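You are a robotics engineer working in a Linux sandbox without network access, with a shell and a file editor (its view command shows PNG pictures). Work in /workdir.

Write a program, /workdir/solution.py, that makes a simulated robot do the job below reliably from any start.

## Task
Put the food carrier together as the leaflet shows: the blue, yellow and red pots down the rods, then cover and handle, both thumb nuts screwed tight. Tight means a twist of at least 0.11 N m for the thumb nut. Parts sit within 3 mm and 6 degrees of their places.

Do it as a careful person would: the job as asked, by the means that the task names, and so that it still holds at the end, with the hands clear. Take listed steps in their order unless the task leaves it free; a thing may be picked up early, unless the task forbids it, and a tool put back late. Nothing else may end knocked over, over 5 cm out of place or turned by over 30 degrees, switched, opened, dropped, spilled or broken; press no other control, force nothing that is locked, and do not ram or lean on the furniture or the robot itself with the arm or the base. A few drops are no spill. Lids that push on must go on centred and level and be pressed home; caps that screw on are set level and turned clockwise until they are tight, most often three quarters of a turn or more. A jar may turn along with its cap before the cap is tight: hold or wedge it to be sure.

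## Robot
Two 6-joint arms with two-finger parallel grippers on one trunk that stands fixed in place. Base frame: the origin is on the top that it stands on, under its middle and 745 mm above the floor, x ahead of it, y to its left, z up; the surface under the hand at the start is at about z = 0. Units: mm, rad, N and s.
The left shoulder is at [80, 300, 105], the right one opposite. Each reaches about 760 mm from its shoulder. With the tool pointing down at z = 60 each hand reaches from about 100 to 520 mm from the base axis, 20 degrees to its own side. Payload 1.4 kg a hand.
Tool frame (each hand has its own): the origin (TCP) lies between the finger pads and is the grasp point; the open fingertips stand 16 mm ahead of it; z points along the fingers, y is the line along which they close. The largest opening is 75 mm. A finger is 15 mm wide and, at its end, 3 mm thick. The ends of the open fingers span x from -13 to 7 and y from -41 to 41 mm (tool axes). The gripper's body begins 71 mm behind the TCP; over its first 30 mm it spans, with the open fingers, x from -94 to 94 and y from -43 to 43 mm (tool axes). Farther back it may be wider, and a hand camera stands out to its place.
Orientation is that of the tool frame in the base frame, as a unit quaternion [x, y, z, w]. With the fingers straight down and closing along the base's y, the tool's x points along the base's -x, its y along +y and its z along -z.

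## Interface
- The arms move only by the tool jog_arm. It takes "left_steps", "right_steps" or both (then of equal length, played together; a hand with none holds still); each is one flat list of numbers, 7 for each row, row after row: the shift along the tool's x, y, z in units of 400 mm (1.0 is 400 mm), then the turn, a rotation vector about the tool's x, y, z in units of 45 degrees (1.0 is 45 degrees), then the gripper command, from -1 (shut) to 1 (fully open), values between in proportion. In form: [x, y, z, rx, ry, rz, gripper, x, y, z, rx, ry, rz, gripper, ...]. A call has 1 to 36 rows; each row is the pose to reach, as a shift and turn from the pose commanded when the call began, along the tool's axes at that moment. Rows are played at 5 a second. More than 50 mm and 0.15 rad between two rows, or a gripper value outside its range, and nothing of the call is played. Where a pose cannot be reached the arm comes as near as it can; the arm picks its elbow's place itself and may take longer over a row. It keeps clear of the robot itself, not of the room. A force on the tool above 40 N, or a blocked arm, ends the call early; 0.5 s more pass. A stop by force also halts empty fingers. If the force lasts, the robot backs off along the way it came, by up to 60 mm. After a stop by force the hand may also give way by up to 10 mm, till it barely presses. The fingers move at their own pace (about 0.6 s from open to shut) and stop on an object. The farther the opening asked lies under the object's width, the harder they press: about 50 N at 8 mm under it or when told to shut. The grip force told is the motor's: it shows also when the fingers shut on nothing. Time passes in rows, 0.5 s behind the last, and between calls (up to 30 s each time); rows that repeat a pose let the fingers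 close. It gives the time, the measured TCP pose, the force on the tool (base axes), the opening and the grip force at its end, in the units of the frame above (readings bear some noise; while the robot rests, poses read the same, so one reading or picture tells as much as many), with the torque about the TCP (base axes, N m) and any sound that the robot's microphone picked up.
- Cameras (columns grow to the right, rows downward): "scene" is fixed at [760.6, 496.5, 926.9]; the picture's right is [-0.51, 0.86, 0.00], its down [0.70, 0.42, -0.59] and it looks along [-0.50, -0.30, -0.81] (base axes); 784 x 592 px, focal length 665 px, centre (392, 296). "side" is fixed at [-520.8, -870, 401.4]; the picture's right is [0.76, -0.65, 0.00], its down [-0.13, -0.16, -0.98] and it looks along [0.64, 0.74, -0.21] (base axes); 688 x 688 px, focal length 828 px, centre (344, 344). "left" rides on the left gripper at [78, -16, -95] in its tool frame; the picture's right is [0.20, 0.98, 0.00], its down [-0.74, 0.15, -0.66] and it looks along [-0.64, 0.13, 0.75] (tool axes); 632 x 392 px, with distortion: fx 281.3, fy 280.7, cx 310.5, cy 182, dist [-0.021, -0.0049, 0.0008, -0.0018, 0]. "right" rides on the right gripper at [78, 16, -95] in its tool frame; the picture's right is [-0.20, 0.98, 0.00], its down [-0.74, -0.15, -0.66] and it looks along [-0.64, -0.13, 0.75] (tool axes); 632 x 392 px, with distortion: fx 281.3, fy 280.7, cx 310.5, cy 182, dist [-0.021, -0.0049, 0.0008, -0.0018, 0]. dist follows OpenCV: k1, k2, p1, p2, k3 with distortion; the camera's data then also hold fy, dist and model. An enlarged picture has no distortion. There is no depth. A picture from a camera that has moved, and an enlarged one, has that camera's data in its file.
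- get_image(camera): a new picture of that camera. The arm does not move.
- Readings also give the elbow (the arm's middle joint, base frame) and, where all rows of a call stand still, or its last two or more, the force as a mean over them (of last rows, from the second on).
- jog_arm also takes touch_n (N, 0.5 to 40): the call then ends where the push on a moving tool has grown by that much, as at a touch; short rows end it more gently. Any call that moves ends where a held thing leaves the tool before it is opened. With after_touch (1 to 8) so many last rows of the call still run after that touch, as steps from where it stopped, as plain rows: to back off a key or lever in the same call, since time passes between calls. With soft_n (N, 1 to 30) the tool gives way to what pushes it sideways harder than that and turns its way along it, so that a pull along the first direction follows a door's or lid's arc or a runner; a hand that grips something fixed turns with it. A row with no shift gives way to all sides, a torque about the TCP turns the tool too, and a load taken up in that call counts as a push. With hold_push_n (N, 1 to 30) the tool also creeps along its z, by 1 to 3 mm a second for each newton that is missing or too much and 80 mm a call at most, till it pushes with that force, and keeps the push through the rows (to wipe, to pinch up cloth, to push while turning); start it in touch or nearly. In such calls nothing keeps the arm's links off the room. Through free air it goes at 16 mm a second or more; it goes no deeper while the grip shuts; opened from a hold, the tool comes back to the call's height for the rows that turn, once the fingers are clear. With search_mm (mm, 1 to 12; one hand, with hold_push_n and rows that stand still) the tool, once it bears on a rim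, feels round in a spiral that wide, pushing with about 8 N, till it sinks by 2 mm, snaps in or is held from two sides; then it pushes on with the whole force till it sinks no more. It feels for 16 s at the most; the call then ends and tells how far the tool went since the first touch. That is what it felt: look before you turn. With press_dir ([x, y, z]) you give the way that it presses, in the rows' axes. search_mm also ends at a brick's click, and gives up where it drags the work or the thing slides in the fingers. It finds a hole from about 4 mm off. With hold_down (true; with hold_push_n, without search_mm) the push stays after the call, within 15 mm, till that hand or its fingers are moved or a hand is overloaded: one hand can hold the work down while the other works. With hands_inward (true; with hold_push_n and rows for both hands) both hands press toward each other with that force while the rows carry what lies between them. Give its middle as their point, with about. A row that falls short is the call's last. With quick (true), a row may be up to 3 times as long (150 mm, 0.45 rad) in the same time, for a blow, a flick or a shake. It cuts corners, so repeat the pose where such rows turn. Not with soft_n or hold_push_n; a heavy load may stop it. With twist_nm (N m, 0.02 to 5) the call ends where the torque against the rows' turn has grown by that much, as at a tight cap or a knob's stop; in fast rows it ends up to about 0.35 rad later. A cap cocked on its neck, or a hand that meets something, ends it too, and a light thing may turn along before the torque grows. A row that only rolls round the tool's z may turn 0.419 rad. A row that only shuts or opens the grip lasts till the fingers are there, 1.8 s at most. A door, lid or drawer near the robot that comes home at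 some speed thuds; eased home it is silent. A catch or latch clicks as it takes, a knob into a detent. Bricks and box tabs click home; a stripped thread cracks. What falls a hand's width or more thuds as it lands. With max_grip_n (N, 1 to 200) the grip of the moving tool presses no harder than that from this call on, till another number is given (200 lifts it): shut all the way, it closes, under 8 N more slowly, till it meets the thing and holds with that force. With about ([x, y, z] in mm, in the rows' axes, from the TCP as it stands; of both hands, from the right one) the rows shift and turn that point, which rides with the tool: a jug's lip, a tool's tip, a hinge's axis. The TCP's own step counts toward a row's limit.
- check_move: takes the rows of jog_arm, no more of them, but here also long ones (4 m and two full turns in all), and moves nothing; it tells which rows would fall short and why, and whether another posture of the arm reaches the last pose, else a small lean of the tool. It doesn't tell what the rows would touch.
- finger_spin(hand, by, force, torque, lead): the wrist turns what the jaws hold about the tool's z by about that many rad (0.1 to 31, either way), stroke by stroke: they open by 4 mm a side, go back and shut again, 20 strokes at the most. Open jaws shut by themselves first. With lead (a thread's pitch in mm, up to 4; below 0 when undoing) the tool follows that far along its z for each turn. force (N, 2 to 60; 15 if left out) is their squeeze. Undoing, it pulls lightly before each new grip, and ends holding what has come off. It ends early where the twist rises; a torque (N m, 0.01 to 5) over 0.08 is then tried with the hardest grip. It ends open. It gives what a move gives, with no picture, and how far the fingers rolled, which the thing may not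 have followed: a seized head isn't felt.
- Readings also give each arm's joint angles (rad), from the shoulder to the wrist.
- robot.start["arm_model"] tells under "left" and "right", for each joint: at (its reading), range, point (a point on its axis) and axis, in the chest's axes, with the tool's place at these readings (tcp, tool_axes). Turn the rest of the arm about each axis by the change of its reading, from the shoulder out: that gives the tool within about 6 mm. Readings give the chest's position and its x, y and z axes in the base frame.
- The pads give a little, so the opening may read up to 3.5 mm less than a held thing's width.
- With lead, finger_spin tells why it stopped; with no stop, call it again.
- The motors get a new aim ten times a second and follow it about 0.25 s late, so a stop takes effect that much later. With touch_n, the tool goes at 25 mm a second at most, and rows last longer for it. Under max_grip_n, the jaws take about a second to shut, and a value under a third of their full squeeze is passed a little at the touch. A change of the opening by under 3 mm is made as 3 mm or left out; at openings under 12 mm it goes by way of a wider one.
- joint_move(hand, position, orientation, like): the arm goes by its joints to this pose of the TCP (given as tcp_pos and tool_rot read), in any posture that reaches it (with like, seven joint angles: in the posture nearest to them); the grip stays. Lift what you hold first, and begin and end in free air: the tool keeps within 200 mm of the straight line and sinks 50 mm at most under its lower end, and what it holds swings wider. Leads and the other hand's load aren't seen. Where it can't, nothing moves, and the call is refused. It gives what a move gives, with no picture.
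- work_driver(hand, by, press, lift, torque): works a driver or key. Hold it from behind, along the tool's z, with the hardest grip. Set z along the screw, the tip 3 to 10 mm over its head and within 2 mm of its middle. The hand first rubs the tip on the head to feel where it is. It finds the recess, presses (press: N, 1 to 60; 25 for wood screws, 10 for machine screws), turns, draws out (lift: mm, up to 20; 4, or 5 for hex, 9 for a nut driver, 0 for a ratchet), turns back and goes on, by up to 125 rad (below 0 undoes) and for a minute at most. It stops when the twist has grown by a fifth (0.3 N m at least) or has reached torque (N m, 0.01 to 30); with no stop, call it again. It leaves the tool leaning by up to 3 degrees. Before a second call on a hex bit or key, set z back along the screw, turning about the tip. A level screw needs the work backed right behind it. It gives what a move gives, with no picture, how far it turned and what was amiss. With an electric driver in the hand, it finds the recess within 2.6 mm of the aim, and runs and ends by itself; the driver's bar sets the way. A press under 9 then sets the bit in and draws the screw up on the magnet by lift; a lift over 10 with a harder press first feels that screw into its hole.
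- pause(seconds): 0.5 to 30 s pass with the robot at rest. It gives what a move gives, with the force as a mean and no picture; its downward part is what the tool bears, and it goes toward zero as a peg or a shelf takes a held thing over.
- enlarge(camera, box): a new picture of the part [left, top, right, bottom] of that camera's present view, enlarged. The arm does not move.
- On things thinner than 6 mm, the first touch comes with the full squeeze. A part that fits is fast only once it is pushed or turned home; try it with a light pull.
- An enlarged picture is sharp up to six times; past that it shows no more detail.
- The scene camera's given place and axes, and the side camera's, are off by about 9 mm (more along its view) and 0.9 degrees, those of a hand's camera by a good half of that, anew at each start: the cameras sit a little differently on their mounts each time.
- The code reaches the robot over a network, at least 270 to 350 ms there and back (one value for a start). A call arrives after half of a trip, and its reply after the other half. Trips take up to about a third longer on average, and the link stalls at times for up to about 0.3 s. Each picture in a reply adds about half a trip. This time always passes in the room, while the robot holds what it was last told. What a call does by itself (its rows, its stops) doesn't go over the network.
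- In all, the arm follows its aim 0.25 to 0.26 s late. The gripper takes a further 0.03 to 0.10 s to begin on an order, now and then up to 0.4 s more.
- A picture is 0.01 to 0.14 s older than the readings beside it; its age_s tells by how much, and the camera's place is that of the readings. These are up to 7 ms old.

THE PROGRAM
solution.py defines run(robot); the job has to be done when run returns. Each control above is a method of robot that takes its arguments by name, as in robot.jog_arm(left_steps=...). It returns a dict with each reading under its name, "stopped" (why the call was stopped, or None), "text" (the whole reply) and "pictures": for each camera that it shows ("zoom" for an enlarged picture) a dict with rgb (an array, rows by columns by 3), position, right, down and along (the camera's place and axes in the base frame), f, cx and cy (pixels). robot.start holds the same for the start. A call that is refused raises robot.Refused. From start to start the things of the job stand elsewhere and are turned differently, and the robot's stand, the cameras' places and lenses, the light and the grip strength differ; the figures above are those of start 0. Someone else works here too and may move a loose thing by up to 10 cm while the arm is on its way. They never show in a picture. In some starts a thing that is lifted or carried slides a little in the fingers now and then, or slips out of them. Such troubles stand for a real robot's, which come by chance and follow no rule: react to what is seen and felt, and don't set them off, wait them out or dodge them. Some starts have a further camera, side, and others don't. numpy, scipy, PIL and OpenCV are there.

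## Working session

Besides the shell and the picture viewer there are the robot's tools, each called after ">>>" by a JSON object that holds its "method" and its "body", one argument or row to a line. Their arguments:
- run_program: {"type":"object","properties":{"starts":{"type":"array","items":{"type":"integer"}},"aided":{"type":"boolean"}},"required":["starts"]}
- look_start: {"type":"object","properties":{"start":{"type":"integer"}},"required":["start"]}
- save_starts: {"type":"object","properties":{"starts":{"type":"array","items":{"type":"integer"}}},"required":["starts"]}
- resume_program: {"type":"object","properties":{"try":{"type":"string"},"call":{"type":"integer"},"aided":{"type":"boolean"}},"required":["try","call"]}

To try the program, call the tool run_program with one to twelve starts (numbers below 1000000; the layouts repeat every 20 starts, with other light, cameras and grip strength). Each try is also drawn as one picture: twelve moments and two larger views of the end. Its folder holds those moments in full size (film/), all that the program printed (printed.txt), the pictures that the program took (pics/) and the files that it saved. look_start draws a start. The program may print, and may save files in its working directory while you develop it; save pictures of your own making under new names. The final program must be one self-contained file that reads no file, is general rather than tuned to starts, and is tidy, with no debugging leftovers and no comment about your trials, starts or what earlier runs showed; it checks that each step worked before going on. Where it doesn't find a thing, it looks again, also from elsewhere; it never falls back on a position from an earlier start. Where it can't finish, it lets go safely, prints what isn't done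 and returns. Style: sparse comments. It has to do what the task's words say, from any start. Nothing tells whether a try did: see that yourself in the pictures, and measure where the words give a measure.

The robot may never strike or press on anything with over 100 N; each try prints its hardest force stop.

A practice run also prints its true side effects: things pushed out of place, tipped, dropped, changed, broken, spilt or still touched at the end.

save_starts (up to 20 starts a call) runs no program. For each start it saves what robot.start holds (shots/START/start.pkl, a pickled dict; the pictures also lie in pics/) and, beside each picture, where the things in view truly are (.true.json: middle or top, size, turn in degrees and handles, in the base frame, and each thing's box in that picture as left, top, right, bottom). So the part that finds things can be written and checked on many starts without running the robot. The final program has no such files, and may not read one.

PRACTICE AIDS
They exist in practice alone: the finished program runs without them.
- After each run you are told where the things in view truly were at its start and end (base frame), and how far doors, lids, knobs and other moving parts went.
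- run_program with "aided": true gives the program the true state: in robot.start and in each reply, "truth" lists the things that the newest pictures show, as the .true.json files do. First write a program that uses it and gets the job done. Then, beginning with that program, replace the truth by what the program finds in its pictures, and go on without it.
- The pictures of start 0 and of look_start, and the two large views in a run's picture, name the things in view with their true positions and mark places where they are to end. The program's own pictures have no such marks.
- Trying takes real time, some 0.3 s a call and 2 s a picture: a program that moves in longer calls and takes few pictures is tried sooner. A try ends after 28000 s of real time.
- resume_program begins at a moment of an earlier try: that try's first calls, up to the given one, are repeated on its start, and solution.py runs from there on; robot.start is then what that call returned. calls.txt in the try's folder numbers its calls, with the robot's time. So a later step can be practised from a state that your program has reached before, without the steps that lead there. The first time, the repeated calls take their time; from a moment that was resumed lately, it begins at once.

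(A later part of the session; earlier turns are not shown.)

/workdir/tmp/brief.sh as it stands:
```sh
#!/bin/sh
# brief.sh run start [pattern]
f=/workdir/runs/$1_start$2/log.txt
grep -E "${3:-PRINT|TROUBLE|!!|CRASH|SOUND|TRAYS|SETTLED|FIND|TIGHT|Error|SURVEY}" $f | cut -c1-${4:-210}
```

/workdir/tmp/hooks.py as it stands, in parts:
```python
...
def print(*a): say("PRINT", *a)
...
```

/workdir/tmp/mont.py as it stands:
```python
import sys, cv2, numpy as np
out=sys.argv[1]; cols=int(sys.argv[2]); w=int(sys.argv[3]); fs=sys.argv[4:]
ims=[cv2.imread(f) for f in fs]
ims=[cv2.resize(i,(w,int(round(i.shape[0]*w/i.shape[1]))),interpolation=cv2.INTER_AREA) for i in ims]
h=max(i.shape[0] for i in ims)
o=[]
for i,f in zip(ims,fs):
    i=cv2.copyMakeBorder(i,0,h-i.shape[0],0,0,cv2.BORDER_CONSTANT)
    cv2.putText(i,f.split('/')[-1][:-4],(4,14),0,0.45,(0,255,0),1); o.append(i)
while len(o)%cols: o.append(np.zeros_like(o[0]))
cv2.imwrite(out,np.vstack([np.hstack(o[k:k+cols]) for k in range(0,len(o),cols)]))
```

```bash
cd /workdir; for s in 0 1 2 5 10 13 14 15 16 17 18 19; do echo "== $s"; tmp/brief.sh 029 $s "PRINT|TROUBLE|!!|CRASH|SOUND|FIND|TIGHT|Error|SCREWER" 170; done
```

```text
== 0
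  135 c79 !! stopped in row 5 (left hand): the held thing left the tool; the commanded pose is now the measured one | gap 0.0 F [0.4, 0.7, 1.0] (340.9 452.6 156.5 yaw 168
  135 c79 PRINT yellow pot: the left arm was stopped in row 5 (left hand): the held thing left the tool; the commanded pose is now the measured one
  135 c79 TROUBLE at send < play < travel < thread < mount
  594 c378 SCREWER first thumb nut left 30 [ 34. -96.]
  790 c426 SCREWER second thumb nut right 40 [100.  20.]
 1334 c617 TIGHT second thumb nut went 12.88 twist 0.422 frame (386.1 68.3 0.2 yaw 115.0 tilt 0.2)
 1339 c618 SCREWER first thumb nut left 30 [ 36. -94.]
 1349 c623 PRINT first thumb nut: the left arm cannot reach
 1349 c623 TROUBLE at sweep < glide < leave < sight < come < screw
 1360 c624 SCREWER first thumb nut left 30 [ 36. -94.]
 1362 c628 PRINT first thumb nut: the left arm cannot reach
 1362 c628 TROUBLE at sweep < glide < leave < sight < come < screw
 1372 c629 SCREWER first thumb nut left 30 [ 36. -94.]
 1374 c633 PRINT first thumb nut: the left arm cannot reach
 1374 c633 TROUBLE at sweep < glide < leave < sight < come < screw
 1385 c634 SCREWER first thumb nut left 30 [ 36. -94.]
 1388 c638 PRINT first thumb nut: the left arm cannot reach
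 1388 c638 TROUBLE at sweep < glide < leave < sight < come < screw
 1400 c639 SCREWER first thumb nut left 30 [ 36. -94.]
 1424 c647 PRINT first thumb nut: the fingers missed the first thumb nut
 1424 c647 TROUBLE at turn < tighten < <lambda> < screw
 1430 c650 PRINT Not done: the first thumb nut is not tight. Not on the rods: nothing. The nuts may not be tight.
== 1
  521 c307 SOUND ['heard: thud']
  521 c307 !! stopped in row 13 (right hand): the held thing left the tool; the commanded pose is now the measured one | gap 0.0 F [-0.1, 0.0, -0.6] (458.2 53.1 187.0 yaw
  521 c307 PRINT second thumb nut: the right arm was stopped in row 13 (right hand): the held thing left the tool; the commanded pose is now the measured one
  521 c307 TROUBLE at send < play < travel < thread < mount
  681 c406 PRINT second thumb nut: there is no way to hold it
  681 c406 TROUBLE at fetch < mount
  868 c483 PRINT second thumb nut: cannot find the second thumb nut
  868 c483 TROUBLE at survey < inspect < fetch < mount
  991 c559 PRINT second thumb nut: there is no way to hold it
  991 c559 TROUBLE at fetch < mount
 1023 c585 PRINT second thumb nut: there is no way to hold it
 1023 c585 TROUBLE at fetch < mount
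 1080 c624 PRINT second thumb nut: there is no way to hold it
 1080 c624 TROUBLE at fetch < mount
 1220 c712 PRINT second thumb nut: there is no way to hold it
 1220 c712 TROUBLE at fetch < mount
 1370 c800 PRINT second thumb nut: there is no way to hold it
 1370 c800 TROUBLE at fetch < mount
 1430 c842 PRINT second thumb nut: there is no way to hold it
 1430 c842 TROUBLE at fetch < mount
 1435 c843 PRINT Not done: the second thumb nut is not in its place. Not on the rods: second thumb nut. The nuts may not be tight.
== 2
  579 c356 SCREWER first thumb nut left 20 [ 15. -35.]
  900 c479 SCREWER second thumb nut left 25 [ 33. -92.]
 1359 c606 TIGHT second thumb nut went 13.82 twist 0.249 frame (377.4 122.5 -0.1 yaw -14.7 tilt 0.2)
 1364 c607 SCREWER first thumb nut left 20 [ 13. -52.]
 1384 c615 PRINT first thumb nut: the fingers missed the first thumb nut
 1384 c615 TROUBLE at turn < tighten < <lambda> < screw
 1391 c618 SCREWER first thumb nut left 20 [ 11. -59.]
 1646 c716 TIGHT first thumb nut went 11.32 twist 0.261 frame (374.1 117.9 -0.0 yaw -24.5 tilt 0.2)
 1650 c717 SCREWER second thumb nut left 30 [  38. -102.]
 1677 c728 TIGHT second thumb nut went 0.44 twist 0.338 frame (372.6 102.0 -0.0 yaw -42.7 tilt 0.2)
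 1681 c729 PRINT The food carrier is put together and both thumb nuts are tight.
== 5
  421 c254 PRINT cover: it has not come to rest in its place
  421 c254 TROUBLE at mount
  656 c405 SCREWER first thumb nut left 20 [ 11. -29.]
 1056 c566 SCREWER second thumb nut left 25 [ 28. -92.]
 1499 c686 PRINT second thumb nut: the second thumb nut does not get tight
 1499 c686 TROUBLE at tighten < <lambda> < screw
 1506 c689 SCREWER second thumb nut left 25 [ 31. -99.]
 1536 c703 TIGHT second thumb nut went 0.37 twist 0.295 frame (386.1 120.5 0.2 yaw -11.9 tilt 0.1)
 1540 c704 SCREWER first thumb nut left 20 [  4. -46.]
 1728 c782 TIGHT first thumb nut went 7.11 twist 0.392 frame (383.1 118.0 0.2 yaw -23.7 tilt 0.1)
 1732 c783 SCREWER second thumb nut left 25 [ 34. -96.]
 1756 c795 TIGHT second thumb nut went 0.18 twist 0.260 frame (387.0 113.7 0.2 yaw -26.4 tilt 0.1)
 1760 c796 PRINT The food carrier is put together and both thumb nuts are tight.
== 10
  630 c407 SCREWER first thumb nut left 25 [  32. -108.]
  827 c454 SCREWER second thumb nut left 25 [  2. -48.]
 1427 c682 PRINT second thumb nut: the second thumb nut does not get tight
 1427 c682 TROUBLE at tighten < <lambda> < screw
 1436 c685 SCREWER second thumb nut left 25 [  3. -52.]
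 1460 c696 TIGHT second thumb nut went 0.18 twist 0.344 frame (390.2 86.5 0.1 yaw 145.7 tilt 0.1)
 1464 c697 SCREWER first thumb nut left 30 [  37. -103.]
 1470 c701 PRINT first thumb nut: the left arm cannot reach
 1470 c701 TROUBLE at sweep < glide < leave < sight < come < screw
 1480 c702 SCREWER first thumb nut left 30 [  37. -103.]
 1482 c706 PRINT first thumb nut: the left arm cannot reach
 1482 c706 TROUBLE at sweep < glide < leave < sight < come < screw
 1493 c707 SCREWER first thumb nut left 30 [  37. -103.]
 1496 c711 PRINT first thumb nut: the left arm cannot reach
 1496 c711 TROUBLE at sweep < glide < leave < sight < come < screw
 1508 c712 SCREWER first thumb nut left 30 [  37. -103.]
 1743 c783 FIND CARRIER
 1894 c845 PRINT first thumb nut: cannot find the cover
 1894 c845 TROUBLE at survey < find_carrier < sight < turn < tighten < <lambda> < screw
 1897 c846 SCREWER first thumb nut left 30 [ 42. -98.]
 1922 c856 TIGHT first thumb nut went 0.00 twist 0.247 frame (369.0 90.3 -0.1 yaw 93.8 tilt 0.1)
 1926 c857 SCREWER second thumb nut right 40 [105. -15.]
 2022 c900 TIGHT second thumb nut went 1.33 twist 0.242 frame (370.6 94.2 -0.0 yaw 92.9 tilt 0.2)
 2027 c901 SCREWER first thumb nut left 40 [ 21. -94.]
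 2050 c907 FIND CARRIER
 2200 c977 PRINT first thumb nut: cannot find the cover
 2200 c977 TROUBLE at survey < find_carrier < sight < come < screw
 2204 c978 SCREWER first thumb nut left 40 [ 21. -94.]
 2232 c987 PRINT first thumb nut: the fingers missed the first thumb nut
 2232 c987 TROUBLE at turn < tighten < <lambda> < screw
 2238 c990 SCREWER first thumb nut left 30 [-30. -85.]
 2253 c995 FIND CARRIER
 2407 c1056 PRINT first thumb nut: cannot find the cover
 2407 c1056 TROUBLE at survey < find_carrier < sight < come < screw
 2410 c1057 SCREWER first thumb nut left 30 [-30. -85.]
 2429 c1065 FIND CARRIER
 2563 c1124 PRINT first thumb nut: cannot find the cover
 2563 c1124 TROUBLE at survey < find_carrier < sight < turn < tighten < <lambda> < screw
 2567 c1125 SCREWER first thumb nut left 25 [24. -1.]
 2576 c1129 PRINT first thumb nut: the left arm cannot reach
 2576 c1129 TROUBLE at sweep < glide < come < screw
 2583 c1130 PRINT Not done: the first thumb nut is not tight. Not on the rods: nothing. The nuts may not be tight.
== 13
    0 c1 PRINT Not done: a move was refused: 1.0026666666666664 is not a number from -1 to 1. Not on the rods: pot, pot, pot, cover, handle, first thumb nut, second thumb
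== 14
  365 c197 !! stopped in row 4 (left hand): the held thing left the tool; the commanded pose is now the measured one | gap 0.0 F [0.9, -1.3, 0.4] (248.7 22.3 153.8 yaw 88
  365 c197 PRINT cover: the left arm was stopped in row 4 (left hand): the held thing left the tool; the commanded pose is now the measured one
  365 c197 TROUBLE at send < play < travel < thread < mount
  696 c396 SCREWER first thumb nut left 30 [  5. -80.]
  935 c464 SCREWER second thumb nut right 45 [110. -10.]
 1331 c572 TIGHT second thumb nut went 10.34 twist 0.271 frame (385.2 140.6 -0.1 yaw 79.7 tilt 0.1)
 1335 c573 SCREWER first thumb nut left 35 [  5. -80.]
 1574 c652 TIGHT first thumb nut went 10.73 twist 0.254 frame (378.8 142.2 -0.1 yaw 63.0 tilt 0.1)
 1579 c653 SCREWER second thumb nut right 50 [113. -12.]
 1718 c707 TIGHT second thumb nut went 4.45 twist 0.247 frame (373.7 142.6 -0.1 yaw 47.9 tilt 0.1)
 1722 c708 SCREWER first thumb nut left 30 [-31. -81.]
 1744 c718 TIGHT first thumb nut went 0.00 twist 0.319 frame (368.9 141.4 -0.1 yaw 37.1 tilt 0.1)
 1747 c719 PRINT The food carrier is put together and both thumb nuts are tight.
== 15
  743 c491 SCREWER first thumb nut left 25 [ 31. -94.]
  916 c533 SCREWER second thumb nut right 40 [101.   1.]
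 1333 c644 PRINT second thumb nut: the second thumb nut does not get tight
 1333 c644 TROUBLE at tighten < <lambda> < screw
 1339 c647 SCREWER second thumb nut right 40 [101.   6.]
 1420 c683 TIGHT second thumb nut went 2.39 twist 0.260 frame (370.7 68.7 0.0 yaw 99.7 tilt 0.1)
 1425 c684 SCREWER first thumb nut left 40 [ 27. -98.]
 1646 c746 FIND CARRIER
 1792 c810 PRINT first thumb nut: cannot find the cover
 1792 c810 TROUBLE at survey < find_carrier < sight < turn < tighten < <lambda> < screw
 1795 c811 SCREWER first thumb nut left 30 [  1. -89.]
 1894 c854 TIGHT first thumb nut went 3.47 twist 0.269 frame (387.7 78.5 -0.2 yaw 64.7 tilt 0.2)
 1898 c855 SCREWER second thumb nut right 40 [107. -18.]
 1932 c871 TIGHT second thumb nut went 0.41 twist 0.297 frame (387.1 79.7 -0.1 yaw 63.9 tilt 0.1)
 1935 c872 PRINT The food carrier is put together and both thumb nuts are tight.
== 16
  339 c183 PRINT cover: it is no longer where it was
  339 c183 TROUBLE at take < fetch < mount
  649 c364 !! stopped in row 8 (right hand): the held thing left the tool; the commanded pose is now the measured one | gap 0.0 F [0.3, 0.1, -1.1] (461.6 -115.0 105.6 yaw
  649 c364 PRINT second thumb nut: the right arm was stopped in row 8 (right hand): the held thing left the tool; the commanded pose is now the measured one
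  649 c364 TROUBLE at send < play < travel < thread < mount
  936 c514 SCREWER first thumb nut left 30 [ 27. -78.]
 1126 c564 SCREWER second thumb nut right 50 [104.   4.]
 1441 c660 TIGHT second thumb nut went 3.62 twist 0.324 frame (390.8 161.1 -0.1 yaw 112.0 tilt 0.1)
 1444 c661 SCREWER first thumb nut left 25 [ 32. -78.]
 1694 c722 PRINT first thumb nut: the first thumb nut does not get tight
 1694 c722 TROUBLE at tighten < <lambda> < screw
 1700 c725 SCREWER first thumb nut left 30 [ 32. -78.]
 1773 c756 TIGHT first thumb nut went 2.17 twist 0.251 frame (387.9 162.8 -0.1 yaw 90.5 tilt 0.1)
 1777 c757 SCREWER second thumb nut right 50 [110. -10.]
 1931 c806 TIGHT second thumb nut went 6.90 twist 0.285 frame (387.5 160.2 -0.1 yaw 87.2 tilt 0.1)
 1934 c807 SCREWER first thumb nut left 30 [  8. -77.]
 1979 c828 TIGHT first thumb nut went 0.60 twist 0.251 frame (376.8 143.8 -0.1 yaw 71.9 tilt 0.1)
 1983 c829 SCREWER second thumb nut right 40 [112.  -8.]
 2013 c838 PRINT second thumb nut: the fingers missed the second thumb nut
 2013 c838 TROUBLE at turn < tighten < <lambda> < screw
 2020 c841 SCREWER second thumb nut right 45 [114. -11.]
 2039 c848 PRINT second thumb nut: the fingers missed the second thumb nut
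 2039 c848 TROUBLE at turn < tighten < <lambda> < screw
 2045 c851 SCREWER second thumb nut right 45 [114. -11.]
 2066 c860 PRINT second thumb nut: the fingers missed the second thumb nut
 2066 c860 TROUBLE at turn < tighten < <lambda> < screw
 2072 c863 SCREWER second thumb nut right 40 [114.  -6.]
 2087 c870 PRINT second thumb nut: the fingers missed the second thumb nut
 2087 c870 TROUBLE at turn < tighten < <lambda> < screw
 2094 c873 SCREWER second thumb nut right 40 [114.  -6.]
 2114 c881 PRINT second thumb nut: the fingers missed the second thumb nut
 2114 c881 TROUBLE at turn < tighten < <lambda> < screw
 2121 c884 PRINT Not done: the second thumb nut is not tight. Not on the rods: nothing. The nuts may not be tight.
== 17
  667 c389 PRINT second thumb nut: it is no longer where it was
  667 c389 TROUBLE at take < fetch < mount
  752 c453 SCREWER first thumb nut left 25 [  9. -86.]
  944 c505 SCREWER second thumb nut right 50 [110. -10.]
 1302 c605 TIGHT second thumb nut went 6.33 twist 0.496 frame (394.7 161.2 0.2 yaw 95.0 tilt 0.1)
 1306 c606 SCREWER first thumb nut left 25 [ 13. -87.]
 1565 c671 PRINT first thumb nut: the first thumb nut does not get tight
 1565 c671 TROUBLE at tighten < <lambda> < screw
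 1571 c674 SCREWER first thumb nut left 35 [ 14. -86.]
 1587 c681 !! stopped in row 4 (left hand): the force on the tool passed its limit at 40 N (the readings are from after the stop); the commanded pose is now the measured 
 1587 c681 PRINT first thumb nut: the left arm was stopped in row 4 (left hand): the force on the tool passed its limit at 40 N (the readings are from after the stop); th
 1587 c681 TROUBLE at send < play < arc < turn < tighten < <lambda> < screw
 1593 c684 SCREWER first thumb nut left 30 [  9. -86.]
 1654 c708 TIGHT first thumb nut went 2.21 twist 0.204 frame (372.7 164.0 0.2 yaw 62.2 tilt 0.0)
 1658 c709 SCREWER second thumb nut right 50 [120.  -5.]
 1756 c741 TIGHT second thumb nut went 4.03 twist 0.356 frame (370.6 164.7 0.2 yaw 62.0 tilt 0.0)
 1760 c742 SCREWER first thumb nut left 30 [-17. -82.]
 1823 c771 TIGHT first thumb nut went 1.17 twist 0.311 frame (378.2 167.3 0.2 yaw 38.7 tilt 0.0)
 1827 c772 SCREWER second thumb nut right 50 [118.  -2.]
 1869 c787 TIGHT second thumb nut went 1.04 twist 0.383 frame (376.4 167.4 0.2 yaw 38.1 tilt 0.0)
 1874 c788 PRINT The food carrier is put together and both thumb nuts are tight.
== 18
  691 c440 SCREWER first thumb nut left 30 [ 30. -90.]
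  892 c490 SCREWER second thumb nut right 50 [106.   1.]
 1341 c609 PRINT second thumb nut: the second thumb nut does not get tight
 1341 c609 TROUBLE at tighten < <lambda> < screw
 1346 c612 SCREWER second thumb nut right 45 [107. -13.]
 1399 c638 TIGHT second thumb nut went 1.22 twist 0.196 frame (376.5 107.4 0.0 yaw 75.8 tilt 0.1)
 1403 c639 SCREWER first thumb nut left 40 [  5. -90.]
 1554 c685 !! stopped in row 14 (left hand): the held thing left the tool; the commanded pose is now the measured one | gap 0.0 F [-0.9, 0.7, -0.6] (403.6 175.8 157.9 yaw
 1554 c685 PRINT first thumb nut: the left arm was stopped in row 14 (left hand): the held thing left the tool; the commanded pose is now the measured one
 1554 c685 TROUBLE at send < play < arc < turn < tighten < <lambda> < screw
 1560 c688 SCREWER first thumb nut left 25 [-10. -85.]
 1577 c695 FIND CARRIER
 1723 c755 PRINT first thumb nut: cannot find the cover
 1723 c755 TROUBLE at survey < find_carrier < sight < turn < tighten < <lambda> < screw
 1726 c756 SCREWER first thumb nut left 35 [-19. -84.]
 1745 c764 FIND CARRIER
 1880 c821 PRINT first thumb nut: cannot find the cover
 1880 c821 TROUBLE at survey < find_carrier < sight < turn < tighten < <lambda> < screw
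 1883 c822 SCREWER first thumb nut left 25 [31. -4.]
 1900 c829 PRINT first thumb nut: the left arm cannot reach
 1900 c829 TROUBLE at sweep < glide < leave < sight < turn < tighten < <lambda> < screw
 1906 c830 SCREWER first thumb nut left 25 [ 19. -31.]
 1924 c838 PRINT first thumb nut: the fingers missed the first thumb nut
 1924 c838 TROUBLE at turn < tighten < <lambda> < screw
 1929 c841 PRINT Not done: the first thumb nut is not tight. Not on the rods: nothing. The nuts may not be tight.
== 19
  281 c159 PRINT cover: it is no longer where it was
  281 c159 TROUBLE at take < fetch < mount
  749 c480 SCREWER first thumb nut left 25 [ -7. -82.]
  958 c546 SCREWER second thumb nut right 50 [114.  -6.]
 1435 c676 TIGHT second thumb nut went 13.69 twist 0.251 frame (384.9 146.9 0.1 yaw 39.1 tilt 0.2)
 1439 c677 SCREWER first thumb nut left 15 [ 24. -21.]
 1784 c811 TIGHT first thumb nut went 14.83 twist 0.239 frame (383.6 148.9 0.3 yaw 30.4 tilt 0.2)
 1787 c812 SCREWER second thumb nut right 50 [118.  -2.]
 1814 c824 TIGHT second thumb nut went 0.03 twist 0.341 frame (388.2 143.8 0.3 yaw 24.2 tilt 0.2)
 1819 c825 PRINT The food carrier is put together and both thumb nuts are tight.
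```

```bash
cd /workdir && grep -E " turn |SCREWER|TIGHT|PRINT" runs/029_start14/log.txt | cut -c1-130 | awk '{$1=$1};1' | sed 's/twist //; s/height //; s/frame //' | tail -n +2
```

```text
696 c396 SCREWER first thumb nut left 30 [ 5. -80.]
721 c404 turn left 85 of 1416 0.063 4.74 F [-2.4 -0.4 1.2] 24.7 384.5 142.1 83.1
733 c407 turn left 85 of 1312 0.038 4.57 F [-4.9 -0.6 -0.1] 25.0 385.0 142.7 83.3
745 c410 turn left 85 of 1249 0.003 4.34 F [-4.6 -1.1 -0.5] 24.7 385.0 143.1 83.3
757 c414 turn left 85 of 1167 0.033 4.10 F [-2. -2. -0.9] 24.2 384.9 143.0 83.4
768 c417 turn left 85 of 1080 -0.020 3.89 F [ 0.5 -1.2 -0.2] 23.4 385.2 143.3 83.3
780 c420 turn left 85 of 1003 0.054 3.67 F [-2.5 -1.4 0.4] 23.4 385.2 143.3 83.2
792 c423 turn left 85 of 927 0.008 3.47 F [-1.6 -0.4 0.2] 23.4 385.2 143.2 83.1
804 c427 turn left 85 of 852 0.015 3.20 F [ 1.6 -1.4 1.1] 23.4 385.1 143.0 83.1
816 c430 turn left 85 of 756 0.098 3.02 F [-1.3 -0.8 -0.4] 23.4 385.3 143.0 83.0
827 c433 turn left 85 of 690 -0.013 2.83 F [-1.3 -0.1 -0.7] 23.4 385.2 142.8 83.0
839 c436 turn left 85 of 622 -0.022 2.58 F [-1.6 0. -0.6] 23.4 385.5 143.4 83.1
851 c440 turn left 84 of 534 0.028 2.30 F [-1. -0.7 0. ] 23.4 384.4 142.4 82.8
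864 c444 turn left 84 of 432 0.094 2.16 F [-2.4 -0.3 0.6] 23.4 384.4 142.7 82.9
876 c447 turn left 84 of 381 0.070 2.01 F [-1.6 -0.3 -0.1] 23.4 384.3 142.9 82.9
888 c450 turn left 84 of 326 0.036 1.84 F [2.4 0.7 2.9] 23.4 384.0 142.7 82.9
900 c454 turn left 85 of 266 -0.032 1.54 F [ 0.4 -0.5 1.2] 23.4 384.1 141.9 83.0
911 c457 turn left 84 of 159 0.022 1.37 F [-2. 0.3 -0.8] 23.4 384.0 142.2 82.9
923 c460 turn left 85 of 98 -0.023 1.17 F [2. 0.6 1.8] 23.4 383.8 142.4 83.0
932 c463 turn left 27 of 27 0.045 1.13 F [-3.2 0.2 0. ] 23.4 383.8 142.4 82.9
935 c464 SCREWER second thumb nut right 45 [110. -10.]
962 c473 turn right 120 of 1527 0.016 4.84 F [-0.6 -0.9 0.5] 23.1 383.7 142.6 83.5
980 c478 turn right 120 of 1347 0.054 4.57 F [-0.5 -3.4 0. ] 24.4 384.2 143.2 83.7
998 c483 turn right 121 of 1249 0.022 4.30 F [-0.3 -1.7 0.8] 25.0 384.1 143.6 83.6
1016 c489 turn right 120 of 1152 -0.037 4.09 F [0.8 2.3 0.7] 23.4 385.0 141.9 83.0
1034 c494 turn right 120 of 1075 0.078 3.78 F [-1. -4. 0.4] 24.4 384.7 142.5 83.0
1052 c499 turn right 120 of 965 0.015 3.36 F [-2.9 -7.8 0.5] 24.7 384.7 142.6 83.0
1069 c503 turn right 120 of 815 0.093 3.03 F [-0.9 -4.9 0. ] 23.4 385.1 142.7 83.2
1085 c508 turn right 120 of 694 0.067 2.69 F [-1. -4.5 0.9] 24.2 385.9 141.6 83.1
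1101 c512 turn right 120 of 571 0.021 2.13 F [ 0.5 -0.3 1.5] 25.0 385.5 141.9 83.1
1119 c517 turn right 120 of 369 0.084 1.67 F [-3.9 -6.6 -0.4] 23.4 385.5 142.2 83.1
1136 c521 turn right 120 of 204 0.132 1.27 F [-0.9 -6.4 0.5] 23.4 385.4 142.3 83.1
1153 c527 turn right 59 of 60 0.102 0.97 F [0.6 0.2 1.3] 24.7 385.3 141.4 83.2
1157 c528 turn right 18 of 19 0.041 0.92 F [-0.2 -0.2 0.8] 24.7 385.3 141.4 83.2
1162 c529 turn right 25 of 26 0.078 0.85 F [-0.6 -2.3 -0.1] 24.7 385.3 141.4 83.2
1166 c530 turn right 17 of 22 0.108 0.80 F [-1.2 -6. 0.6] 24.4 385.3 141.4 83.2
1181 c534 turn right 17 of 18 0.053 0.69 F [3.7 2.9 2.7] 24.7 385.0 141.9 82.7
1186 c535 turn right 25 of 26 0.063 0.62 F [ 0.3 -0.8 0.4] 24.7 385.0 141.9 82.7
1191 c536 turn right 24 of 24 0.096 0.55 F [-0.8 -2.4 -0.6] 24.7 385.0 141.9 82.7
1195 c537 turn right 19 of 20 0.053 0.50 F [ 0.8 -0.3 1. ] 24.7 385.0 141.9 82.7
1201 c538 turn right 26 of 26 0.049 0.43 F [ 0.8 -1.5 -0.9] 24.7 385.0 141.9 82.7
1216 c542 turn right 25 of 26 0.068 0.34 F [2.3 0.4 1. ] 23.4 385.3 141.6 82.2
1220 c543 turn right 23 of 24 0.066 0.28 F [1.3 0.7 1.5] 23.4 385.3 141.6 82.2
1225 c544 turn right 23 of 24 0.060 0.22 F [-1.4 -2.9 0.4] 23.4 385.3 141.6 82.2
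1230 c545 turn right 25 of 25 0.042 0.15 F [-1.8 -3.7 0.2] 23.4 385.3 141.6 82.2
1235 c546 turn right 24 of 26 0.059 0.08 F [-0.1 0.2 1.7] 23.4 385.3 141.6 82.2
1252 c551 turn right 24 of 25 0.051 -0.04 F [-1.4 -2.4 0.4] 24.7 385.1 141.9 82.1
1257 c552 turn right 26 of 26 0.080 -0.11 F [1.6 0. 2. ] 24.4 385.1 141.9 82.1
1262 c553 turn right 21 of 22 0.080 -0.17 F [-0.2 -0.3 0.1] 24.4 385.1 141.9 82.1
1266 c554 turn right 22 of 22 0.105 -0.23 F [-0.3 -2.5 -2.5] 24.2 385.1 141.9 82.1
1270 c555 turn right 18 of 19 0.030 -0.29 F [-1.3 -1.8 -0.3] 24.2 385.1 141.9 82.1
1284 c559 turn right 25 of 26 0.070 -0.34 F [1.7 0.7 2. ] 23.4 385.7 140.6 81.4
1289 c560 turn right 23 of 23 0.029 -0.40 F [3. 2.5 2.3] 23.4 385.7 140.6 81.4
1294 c561 turn right 26 of 26 0.024 -0.48 F [-0.2 -1. 0.3] 23.4 385.7 140.6 81.4
1298 c562 turn right 26 of 26 0.028 -0.55 F [2. 0.7 2.1] 23.4 385.7 140.6 81.4
1303 c563 turn right 20 of 26 0.065 -0.60 F [-2.8 -6.5 -2.4] 23.4 385.7 140.6 81.4
1319 c567 turn right 23 of 24 0.077 -0.72 F [2.4 1.1 0. ] 24.4 385.0 140.9 81.8
1323 c568 turn right 22 of 22 0.052 -0.78 F [2.8 1.9 3.6] 24.4 385.0 140.9 81.8
1328 c569 turn right 24 of 26 0.381 -0.85 F [-1.3 -4.6 0.2] 23.4 385.0 140.9 81.8
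1331 c571 turn right 2 of 3 0.273 -0.95 F [-1.8 -1.6 0.7] 23.4 385.2 140.8 80.6
1331 c572 TIGHT second thumb nut went 10.34 0.271 (385.2 140.6 -0.1 yaw 79.7 tilt 0.1)
1335 c573 SCREWER first thumb nut left 35 [ 5. -80.]
1356 c581 turn left 19 of 19 0.086 0.91 F [-0.5 -1.1 -1.4] 24.7 386.2 140.5 78.9
1361 c582 turn left 21 of 21 0.064 0.85 F [-1.9 -2.1 -3. ] 24.7 386.2 140.5 78.9
1366 c583 turn left 25 of 24 0.039 0.78 F [ 1.7 -1. 1.5] 24.4 386.2 140.5 78.9
1370 c584 turn left 20 of 26 0.057 0.73 F [-0.8 -1.4 0.3] 24.4 386.2 140.5 78.9
1384 c588 turn left 25 of 25 0.099 0.64 F [-1.7 -1.1 0.3] 24.7 385.5 140.2 79.1
1388 c589 turn left 19 of 19 0.030 0.59 F [ 1.3 -1. 0.5] 24.7 385.5 140.2 79.1
1394 c590 turn left 26 of 26 -0.016 0.52 F [-1. 0.1 0.4] 24.7 385.5 140.2 79.1
1398 c591 turn left 16 of 26 0.042 0.48 F [-0.7 0.5 -0.3] 24.7 385.5 140.2 79.1
1409 c594 turn left 26 of 26 -0.069 0.43 F [ 0.3 -0.2 -0.5] 25.0 385.1 140.3 79.3
1414 c595 turn left 25 of 26 0.086 0.36 F [-1.9 0.4 -0.6] 25.0 385.1 140.3 79.3
1419 c596 turn left 21 of 21 0.052 0.31 F [ 0.4 -1.3 0.9] 24.7 385.1 140.3 79.3
1432 c601 turn left 25 of 26 0.125 0.20 F [-2.1 -1.8 0.2] 23.4 384.7 139.6 79.3
1437 c603 turn left 15 of 16 0.105 0.10 F [-1.3 0. -0.1] 23.4 384.5 139.9 79.2
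1441 c604 turn left 19 of 19 0.085 0.05 F [-2. -1.4 -0.2] 23.4 384.5 139.9 79.2
1446 c605 turn left 21 of 21 -0.063 -0.01 F [0.4 0.5 0.3] 23.4 384.5 139.9 79.2
1458 c608 turn left 25 of 26 0.038 -0.05 F [ 1. -0.1 0.8] 23.4 384.3 139.9 79.2
1463 c609 turn left 25 of 26 0.059 -0.12 F [0. 0.1 0.6] 23.4 384.3 139.9 79.2
1468 c610 turn left 24 of 25 0.003 -0.19 F [-2.7 -1.2 1.2] 23.4 384.3 139.9 79.2
1479 c613 turn left 25 of 26 0.078 -0.22 F [-1.8 -0.4 1. ] 24.7 384.2 139.7 79.2
1484 c614 turn left 22 of 22 0.060 -0.28 F [-3.7 -0.7 0.7] 24.4 384.2 139.7 79.2
1489 c615 turn left 24 of 25 -0.052 -0.35 F [1.5 1.3 1.1] 24.2 384.2 139.7 79.2
1500 c618 turn left 25 of 26 0.088 -0.39 F [-2.2 -0.3 0.2] 24.7 384.2 139.9 79.2
1505 c619 turn left 21 of 21 0.014 -0.45 F [-0.3 -0.5 -0.6] 24.7 384.2 139.9 79.2
1510 c620 turn left 25 of 26 -0.005 -0.52 F [ 0.9 -0.1 0.4] 24.7 384.2 139.9 79.2
1522 c624 turn left 25 of 26 0.082 -0.61 F [-2.4 0.6 0.6] 23.4 384.3 139.4 79.2
1527 c625 turn left 20 of 22 0.152 -0.67 F [-2.6 0.3 -0.2] 23.4 384.3 139.4 79.2
1531 c627 turn left 10 of 12 0.245 -0.75 F [-2.2 -1. 1.4] 23.4 384.3 139.8 78.8
1534 c629 turn left 2 of 3 0.209 -0.78 F [ 0.8 -1.2 1.5] 23.4 384.2 139.8 78.6
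1537 c631 turn left 3 of 4 0.203 -0.81 F [-0.2 -0.6 0.7] 23.4 384.6 140.3 78.6
1540 c633 turn left 3 of 5 0.270 -0.82 F [ 0.3 -0.8 0.6] 23.4 384.3 140.7 78.1
1543 c635 turn left 2 of 3 0.230 -0.81 F [-0.6 0.9 -0.9] 23.4 384.6 140.6 77.7
1546 c637 turn left 1 of 3 0.215 -0.80 F [ 0.9 -0.5 1.6] 23.4 383.6 140.0 77.2
1549 c639 turn left 1 of 3 0.144 -0.81 F [2.9 0.2 2.7] 23.4 383.9 140.3 77.0
1553 c641 turn left 11 of 13 0.286 -0.84 F [ 0.6 0. -0.4] 23.4 384.0 139.9 76.7
1557 c643 turn left 2 of 3 0.223 -0.83 F [-1.8 0.3 -0.7] 23.4 382.4 139.9 73.3
1560 c645 turn left 1 of 3 0.148 -0.82 F [1.6 0.5 0.9] 23.4 382.5 139.9 73.0
1574 c651 turn left 12 of 13 0.240 -0.80 F [-0.6 -2.4 0.2] 24.4 384.8 140.6 72.6
1574 c652 TIGHT first thumb nut went 10.73 0.254 (378.8 142.2 -0.1 yaw 63.0 tilt 0.1)
1579 c653 SCREWER second thumb nut right 50 [113. -12.]
1602 c662 turn right 3 of 3 0.125 -0.79 F [3.7 2. 2.4] 23.1 380.2 141.9 62.6
1608 c664 turn right 16 of 16 0.122 -0.78 F [3.2 1.2 2.7] 23.1 379.4 142.4 62.3
1612 c666 turn right 16 of 16 0.068 -0.77 F [ 0.8 -0.4 0.7] 23.1 379.4 142.5 62.0
1617 c667 turn right 23 of 24 0.073 -0.84 F [0.4 0.1 1.7] 23.1 379.4 142.5 62.0
1621 c668 turn right 22 of 23 0.073 -0.90 F [-1.7 -1.5 -0.4] 23.1 379.4 142.5 62.0
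1626 c669 turn right 22 of 23 0.081 -0.96 F [-1. -3.4 0.4] 23.4 379.4 142.5 62.0
1632 c670 turn right 22 of 22 0.089 -1.02 F [-0.5 -1.9 -0.4] 23.1 379.4 142.5 62.0
1648 c675 turn right 21 of 21 0.063 -0.98 F [ 0.3 -1.1 1.2] 24.2 379.8 143.1 61.4
1653 c676 turn right 24 of 24 0.083 -1.04 F [2.8 3. 2.9] 24.2 379.8 143.1 61.4
1657 c677 turn right 20 of 22 0.121 -1.10 F [-0.2 -2. 0.1] 24.2 379.8 143.1 61.4
1662 c679 turn right 15 of 16 0.208 -1.10 F [2.2 2.5 2.5] 24.2 379.9 142.6 60.4
1665 c681 turn right 3 of 4 0.216 -1.05 F [-2. -4.2 0.1] 24.2 380.2 142.7 59.2
1668 c683 turn right 2 of 3 0.201 -1.01 F [-0.6 -2.8 -0.1] 24.2 380.1 142.4 58.9
1671 c685 turn right 4 of 5 0.235 -0.99 F [-0.6 -3.2 -0.6] 24.2 379.9 142.5 58.6
1674 c687 turn right 2 of 3 0.244 -0.98 F [-0.3 -2.6 0.9] 24.2 379.6 142.3 58.3
1677 c689 turn right 2 of 3 0.134 -0.97 F [ 0.4 -0.3 1.2] 24.2 379.5 142.3 57.5
1682 c691 turn right 13 of 15 0.240 -1.00 F [-0.1 -3.5 -0.1] 24.2 379.6 141.8 56.6
1685 c693 turn right 2 of 3 0.178 -0.99 F [-0.8 1.2 1.9] 24.2 379.6 140.5 53.3
1689 c695 turn right 7 of 8 0.231 -1.00 F [-0.8 -1.7 0.2] 24.4 379.0 141.1 52.4
1692 c697 turn right 2 of 3 0.117 -1.00 F [0.5 2.2 1.9] 24.4 378.2 141.2 49.6
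1708 c702 turn right 16 of 17 0.122 -0.99 F [ 3.1 -0.1 2.2] 23.1 375.8 141.6 49.2
1713 c704 turn right 13 of 16 0.253 -0.98 F [-2.1 -1.6 0.5] 23.4 374.4 142.6 48.0
1718 c706 turn right 1 of 3 0.248 -0.97 F [0.6 0.9 1.7] 23.4 373.6 143.2 47.5
1718 c707 TIGHT second thumb nut went 4.45 0.247 (373.7 142.6 -0.1 yaw 47.9 tilt 0.1)
1722 c708 SCREWER first thumb nut left 30 [-31. -81.]
1744 c717 turn left 1 of 3 0.319 -0.77 F [ 1.9 -1.2 6. ] 24.7 368.8 141.2 38.1
1744 c718 TIGHT first thumb nut went 0.00 0.319 (368.9 141.4 -0.1 yaw 37.1 tilt 0.1)
1747 c719 PRINT The food carrier is put together and both thumb nuts are tight.
```

```bash
cd /workdir && cat > tmp/turns.py <<'EOF'
import re,sys,glob
for f in sorted(glob.glob(f'runs/{sys.argv[1]}_start*/log.txt')):
    tot={}; cur=None; ev={}; h0={}
    for l in open(f):
        m=re.search(r'SCREWER (\w+) thumb nut (\w+) (\d+)',l)
        if m: cur=m[1]; ev.setdefault(cur,[]).append('|'+m[2][0]+m[3]); tot.setdefault(cur,0)
        m=re.search(r' turn \w+ (-?\d+) of (\d+) twist (\S+) height (\S+)',l)
        if m:
            tot[cur]+=int(m[1]); h0.setdefault(cur,m[4])
            if tot[cur]>1750 and float(m[3])>0.125: ev[cur].append('%d:%.2f'%(tot[cur],float(m[3])))
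    print(f.split('/')[1])
    for k in ev: print('  ',k,h0.get(k),tot[k],' '.join(ev[k])[:330])
EOF
python3 tmp/turns.py 029; python3 - <<'EOF'
import json
tr=json.load(open('/workdir/shots/1/pics/000_scene.true.json'))
for t in (tr if isinstance(tr,list) else tr['things']):
    if 'leaflet' in t['name'] or 'nut' in t['name']: print(t)
EOF
```

```text
029_start0
   first 4.81 1516 |l30 |l30 |l30 |l30 |l30 |l30
   second 4.93 2341 |r40 2243:0.15 2255:0.25 2257:0.21 2259:0.24 2261:0.24 2263:0.19 2268:0.30 2270:0.24 2272:0.24 2274:0.22 2276:0.17 2309:0.25 2327:0.29 2342:0.39 2341:0.42
029_start1
029_start10
   first 4.81 2254 |l25 |l30 |l30 |l30 |l30 1858:0.14 2022:0.13 2119:0.15 2130:0.19 2136:0.18 2144:0.20 2179:0.21 2182:0.13 2215:0.14 2228:0.16 2237:0.18 |l30 2254:0.26 |l40 |l40 |l30 |l30 |l25
   second 5.10 2464 |l25 2156:0.13 2171:0.13 2298:0.17 2307:0.14 2344:0.28 2346:0.15 2356:0.31 2379:0.28 |l25 2398:0.36 2401:0.35 |r40 2427:0.25 2427:0.15 2435:0.21 2435:0.17 2441:0.22 2441:0.15 2449:0.19 2451:0.30 2450:0.13 2460:0.40 2459:0.23 2458:0.41 2457:0.17 2462:0.44 2461:0.17 2465:0.40 2464:0.24
029_start13
029_start14
   first 4.74 2185 |l30 |l35 2136:0.15 2146:0.24 2148:0.21 2151:0.20 2154:0.27 2156:0.23 2157:0.21 2158:0.14 2169:0.29 2171:0.22 2172:0.15 2184:0.24 |l30 2185:0.32
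   second 4.84 2244 |r45 1971:0.38 1973:0.27 |r50 2177:0.21 2180:0.22 2182:0.20 2186:0.23 2188:0.24 2190:0.13 2203:0.24 2205:0.18 2212:0.23 2243:0.25 2244:0.25
029_start15
   first 4.52 2184 |l25 |l40 1908:0.19 1912:0.13 1964:0.18 1970:0.15 |l30 2032:0.14 2085:0.19 2092:0.15 2103:0.15 2115:0.15 2127:0.17 2136:0.20 2141:0.15 2153:0.15 2165:0.13 2178:0.18 2184:0.27
   second 4.97 2355 |r40 |r40 2275:0.20 2279:0.19 2285:0.15 2297:0.19 2303:0.19 2308:0.23 2310:0.24 2312:0.14 2323:0.28 2324:0.18 2329:0.38 2330:0.28 |r40 2333:0.17 2342:0.13 2354:0.34 2355:0.30
029_start16
   first 4.49 2404 |l30 |l25 |l30 2253:0.13 2267:0.15 2278:0.17 2286:0.20 2290:0.20 2294:0.21 2316:0.21 2342:0.14 2354:0.24 |l30 2376:0.26 2395:0.27 2398:0.23 2401:0.28 2404:0.24
   second 5.15 2112 |r50 |r50 2022:0.14 2035:0.13 2050:0.14 2082:0.24 2085:0.18 2110:0.26 2112:0.29 |r40 |r45 |r45 |r40 |r40
029_start17
   first 4.28 2424 |l25 |l25 |l35 |l30 2270:0.13 2284:0.14 2322:0.20 2327:0.15 2338:0.20 2342:0.20 |l30 2345:0.13 2379:0.14 2391:0.15 2402:0.15 2412:0.27 2414:0.23 2416:0.17 2424:0.31
   second 4.81 2160 |r50 1777:0.13 1792:0.13 1866:0.46 1868:0.50 |r50 1896:0.13 1911:0.18 1936:0.15 1966:0.15 2098:0.37 2099:0.35 |r50 2150:0.16 2159:0.30 2160:0.38
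029_start18
   first 5.03 1870 |l30 |l40 |l25 |l35 |l25 |l25
   second 4.97 2314 |r50 |r45 2253:0.13 2268:0.13 2282:0.18 2289:0.19 2295:0.21 2298:0.24 2300:0.21 2304:0.16 2312:0.26 2314:0.21
029_start19
   first 4.57 2134 |l25 |l15 1910:0.13 1958:0.13 1972:0.14 2073:0.16 2082:0.19 2087:0.20 2090:0.18 2096:0.18 2102:0.24 2104:0.19 2109:0.26 2111:0.17 2119:0.17 2126:0.24 2128:0.23 2130:0.23 2132:0.30 2134:0.24
   second 4.95 2356 |r50 2219:0.14 2232:0.17 2241:0.19 2264:0.14 2348:0.20 2351:0.25 |r50 2354:0.22 2356:0.31
029_start2
   first 4.94 2144 |l20 |l20 |l20 1859:0.14 1918:0.14 1964:0.14 1977:0.15 1989:0.18 1996:0.13 2066:0.17 2074:0.14 2086:0.18 2092:0.16 2102:0.16 2111:0.20 2116:0.18 2122:0.14 2134:0.17 2142:0.25 2144:0.26
   second 4.82 2384 |l25 2255:0.21 2258:0.14 2270:0.21 2273:0.24 2275:0.18 2282:0.26 2284:0.21 2286:0.13 2299:0.18 2330:0.33 2332:0.13 2345:0.29 2347:0.17 2354:0.25 2356:0.25 |l30 2383:0.22 2384:0.33
029_start5
   first 5.22 2044 |l20 |l20 1876:0.16 1918:0.17 1945:0.18 1953:0.15 1964:0.19 1970:0.14 1982:0.14 1994:0.14 2020:0.28 2022:0.20 2026:0.17 2033:0.15 2043:0.24 2044:0.39
   second 4.55 2332 |l25 2233:0.14 2246:0.19 2269:0.30 2271:0.20 2275:0.25 2277:0.17 2285:0.29 2287:0.18 2294:0.32 |l25 2310:0.28 2312:0.18 2318:0.27 2320:0.29 |l25 2322:0.15 2331:0.27 2332:0.27
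{'name': 'thumb nut', 'centre': [452.0, -98.0, 13.0], 'size': [26.0, 26.0, 16.0], 'yaw': -90.0, 'tilt': 0, 'foot_top_z': [5.0, 21.0], 'box': [201, 429, 220, 448]}
{'name': 'thumb nut', 'centre': [452.0, -178.0, 13.0], 'size': [26.0, 26.0, 16.0], 'yaw': -90.0, 'tilt': 0, 'foot_top_z': [5.0, 21.0], 'box': [148, 430, 168, 448]}
{'name': 'food carrier leaflet', 'centre': [609.0, 262.0, 133.0], 'size': [420.0, 193.0, 265.0], 'yaw': -91.0, 'tilt': 0, 'foot_top_z': [0.0, 265.0], 'box': [275, 475, 682, 592]}
```

```bash
cd /workdir && rm -f tmp/a.png; python3 tmp/mont.py tmp/a.png 3 520 shots/{1,3,10,6,14,17}/pics/000_scene.png; grep -n -B12 -A3 "has not come to rest" runs/029_start5/log.txt | cut -c1-170
```

```text
373-  421 c253   see cover scene #271 q 0.83 s 0.5 sh 0.67 lug 0.77/31 d [0.6 0.1 0.4] 0.1 (390.4 112.2 123.3 yaw -171.0 tilt 0.1)
374-  421 c253   LOOSEN frame
375-  421 c253   see red pot scene #272 q 0.67 s 1.2 sh 0.35 lug 0.62/20 d [ 0.1 -0.1  4.6] 0.1 (388.2 111.8 86.2 yaw 9.0 tilt 0.1)
376-  421 c253   miss yellow pot scene #273 q 0.65 s 6.1 share 0.52 all 0.65
377-  421 c253   see frame scene #274 q 0.64 s 4.3 sh 0.27 d [4.5 1.1 6.6] 0.5 (388.2 112.2 -0.0 yaw 9.2 tilt 0.0)
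378-  421 c254   see cover right #275 q 0.82 s 4.6 sh 0.88 lug 0.75/44 d [2.8 1.3 0.1] 0.2 (390.8 112.1 123.8 yaw -171.2 tilt 0.1)
379-  421 c254   miss red pot right #276 q 0.71 s 7.3 share 0.40 all 0.71
380-  421 c254   LOOSEN frame
381-  421 c254   see yellow pot right #277 q 0.72 s 0.9 sh 0.51 lug 0.69/50 d [2.1 0.8 0.4] 0.2 (389.8 112.9 46.2 yaw 8.9 tilt 0.1)
382-  421 c254   see frame right #278 q 0.80 s 1.2 sh 0.41 d [-0.2  0.2  0.1] 0.1 (391.2 113.9 -0.0 yaw 9.2 tilt 0.0)
383-  421 c254 misfit 2.51 [-23.19 -23.07]
384-  421 c254 SETTLED cover False frame (391.2 113.9 -0.0 yaw 9.2 tilt 0.0) TRUE [385.0, 115.0, 138.0] yaw 9.0 tilt 0 err [ 8.5 -1.3  0.3]
385:  421 c254 PRINT cover: it has not come to rest in its place
386-  421 c254 TROUBLE at mount
387-  425 c255 CHECKPOINT rec255
388-  425 c255 misfit 2.51 [-23.19 -23.07]
```

View /workdir/tmp/a.png

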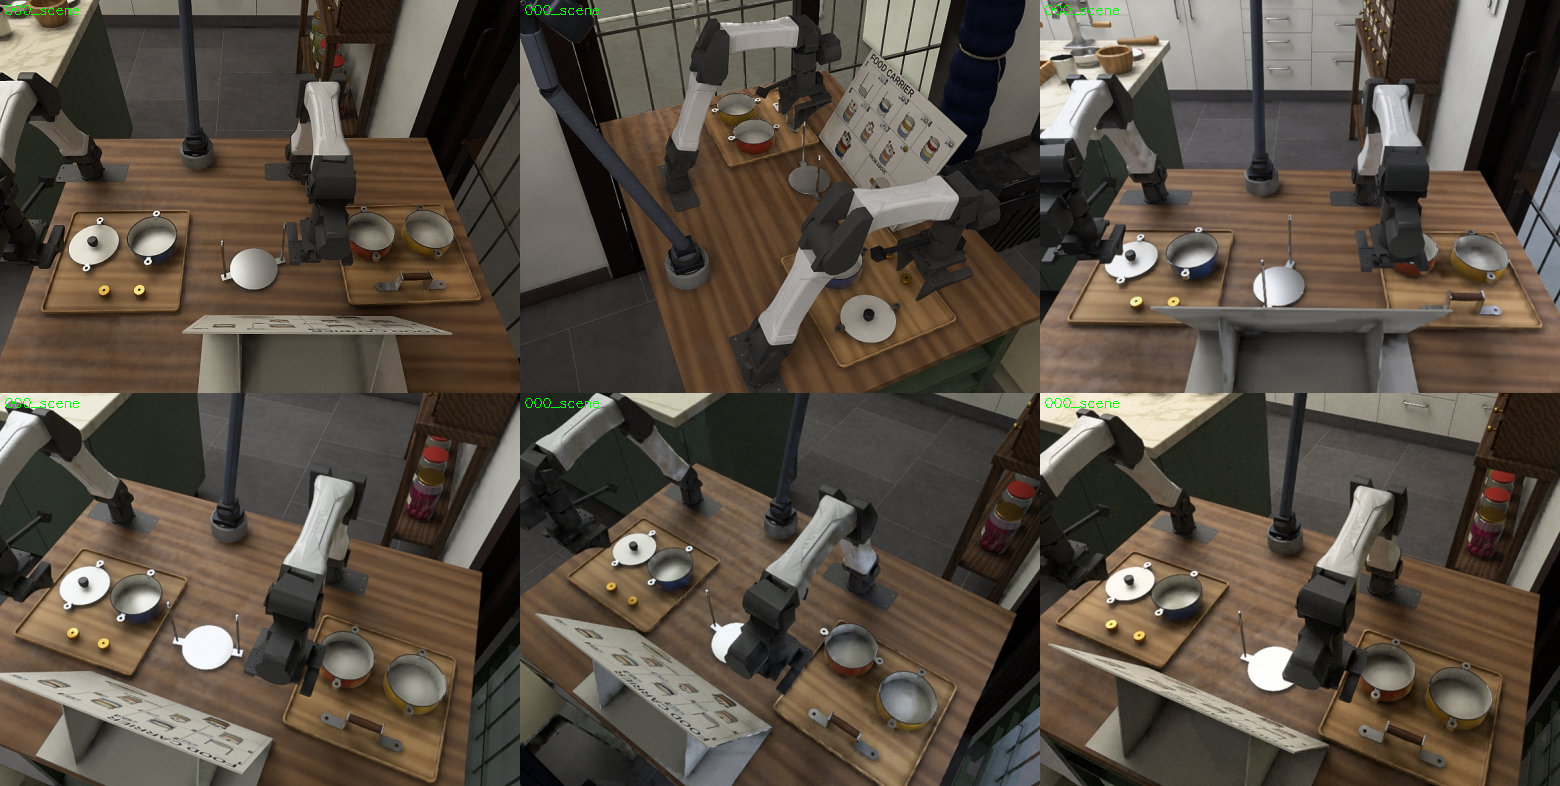

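```bash
cd /workdir && awk '/c641 |c643 |c645 |c65[0-2] /' runs/029_start14/log.txt | cut -c1-150; ls runs/029_start14 | wc -l; du -sh runs; df -h /workdir | tail -1; nproc
```

```text
 1553 c641 turn left 11 of 13 twist 0.286 height -0.84 F [ 0.6  0.  -0.4] 23.4 frame 384.0 139.9 76.7
 1557 c643 turn left 2 of 3 twist 0.223 height -0.83 F [-1.8  0.3 -0.7] 23.4 frame 382.4 139.9 73.3
 1560 c645 turn left 1 of 3 twist 0.148 height -0.82 F [1.6 0.5 0.9] 23.4 frame 382.5 139.9 73.0
 1574 c651 turn left 12 of 13 twist 0.240 height -0.80 F [-0.6 -2.4  0.2] 24.4 frame 384.8 140.6 72.6
 1574 c652   LOOSEN frame
 1574 c652   see handle left #789 q 0.71 s 2.4 sh 0.52 d [-5.8  1.4  0.2] 9.5 (379.0 142.5 137.2 yaw 63.1 tilt 0.1)
 1574 c652   miss cover left #790 q 0.48 s 4.0 share 0.39 all 0.48
 1574 c652   see first thumb nut left #791 q 0.80 s 1.5 sh 0.73 d [-2.9 -0.1  1.3] 0.6 (411.3 207.0 140.5 yaw 63.0 tilt 0.1)
 1574 c652 TIGHT first thumb nut went 10.73 twist 0.254 frame (378.8 142.2 -0.1 yaw 63.0 tilt 0.1)
877
5.7G	runs
/dev/vda        252G  7.2G   74G   9% /
2
```

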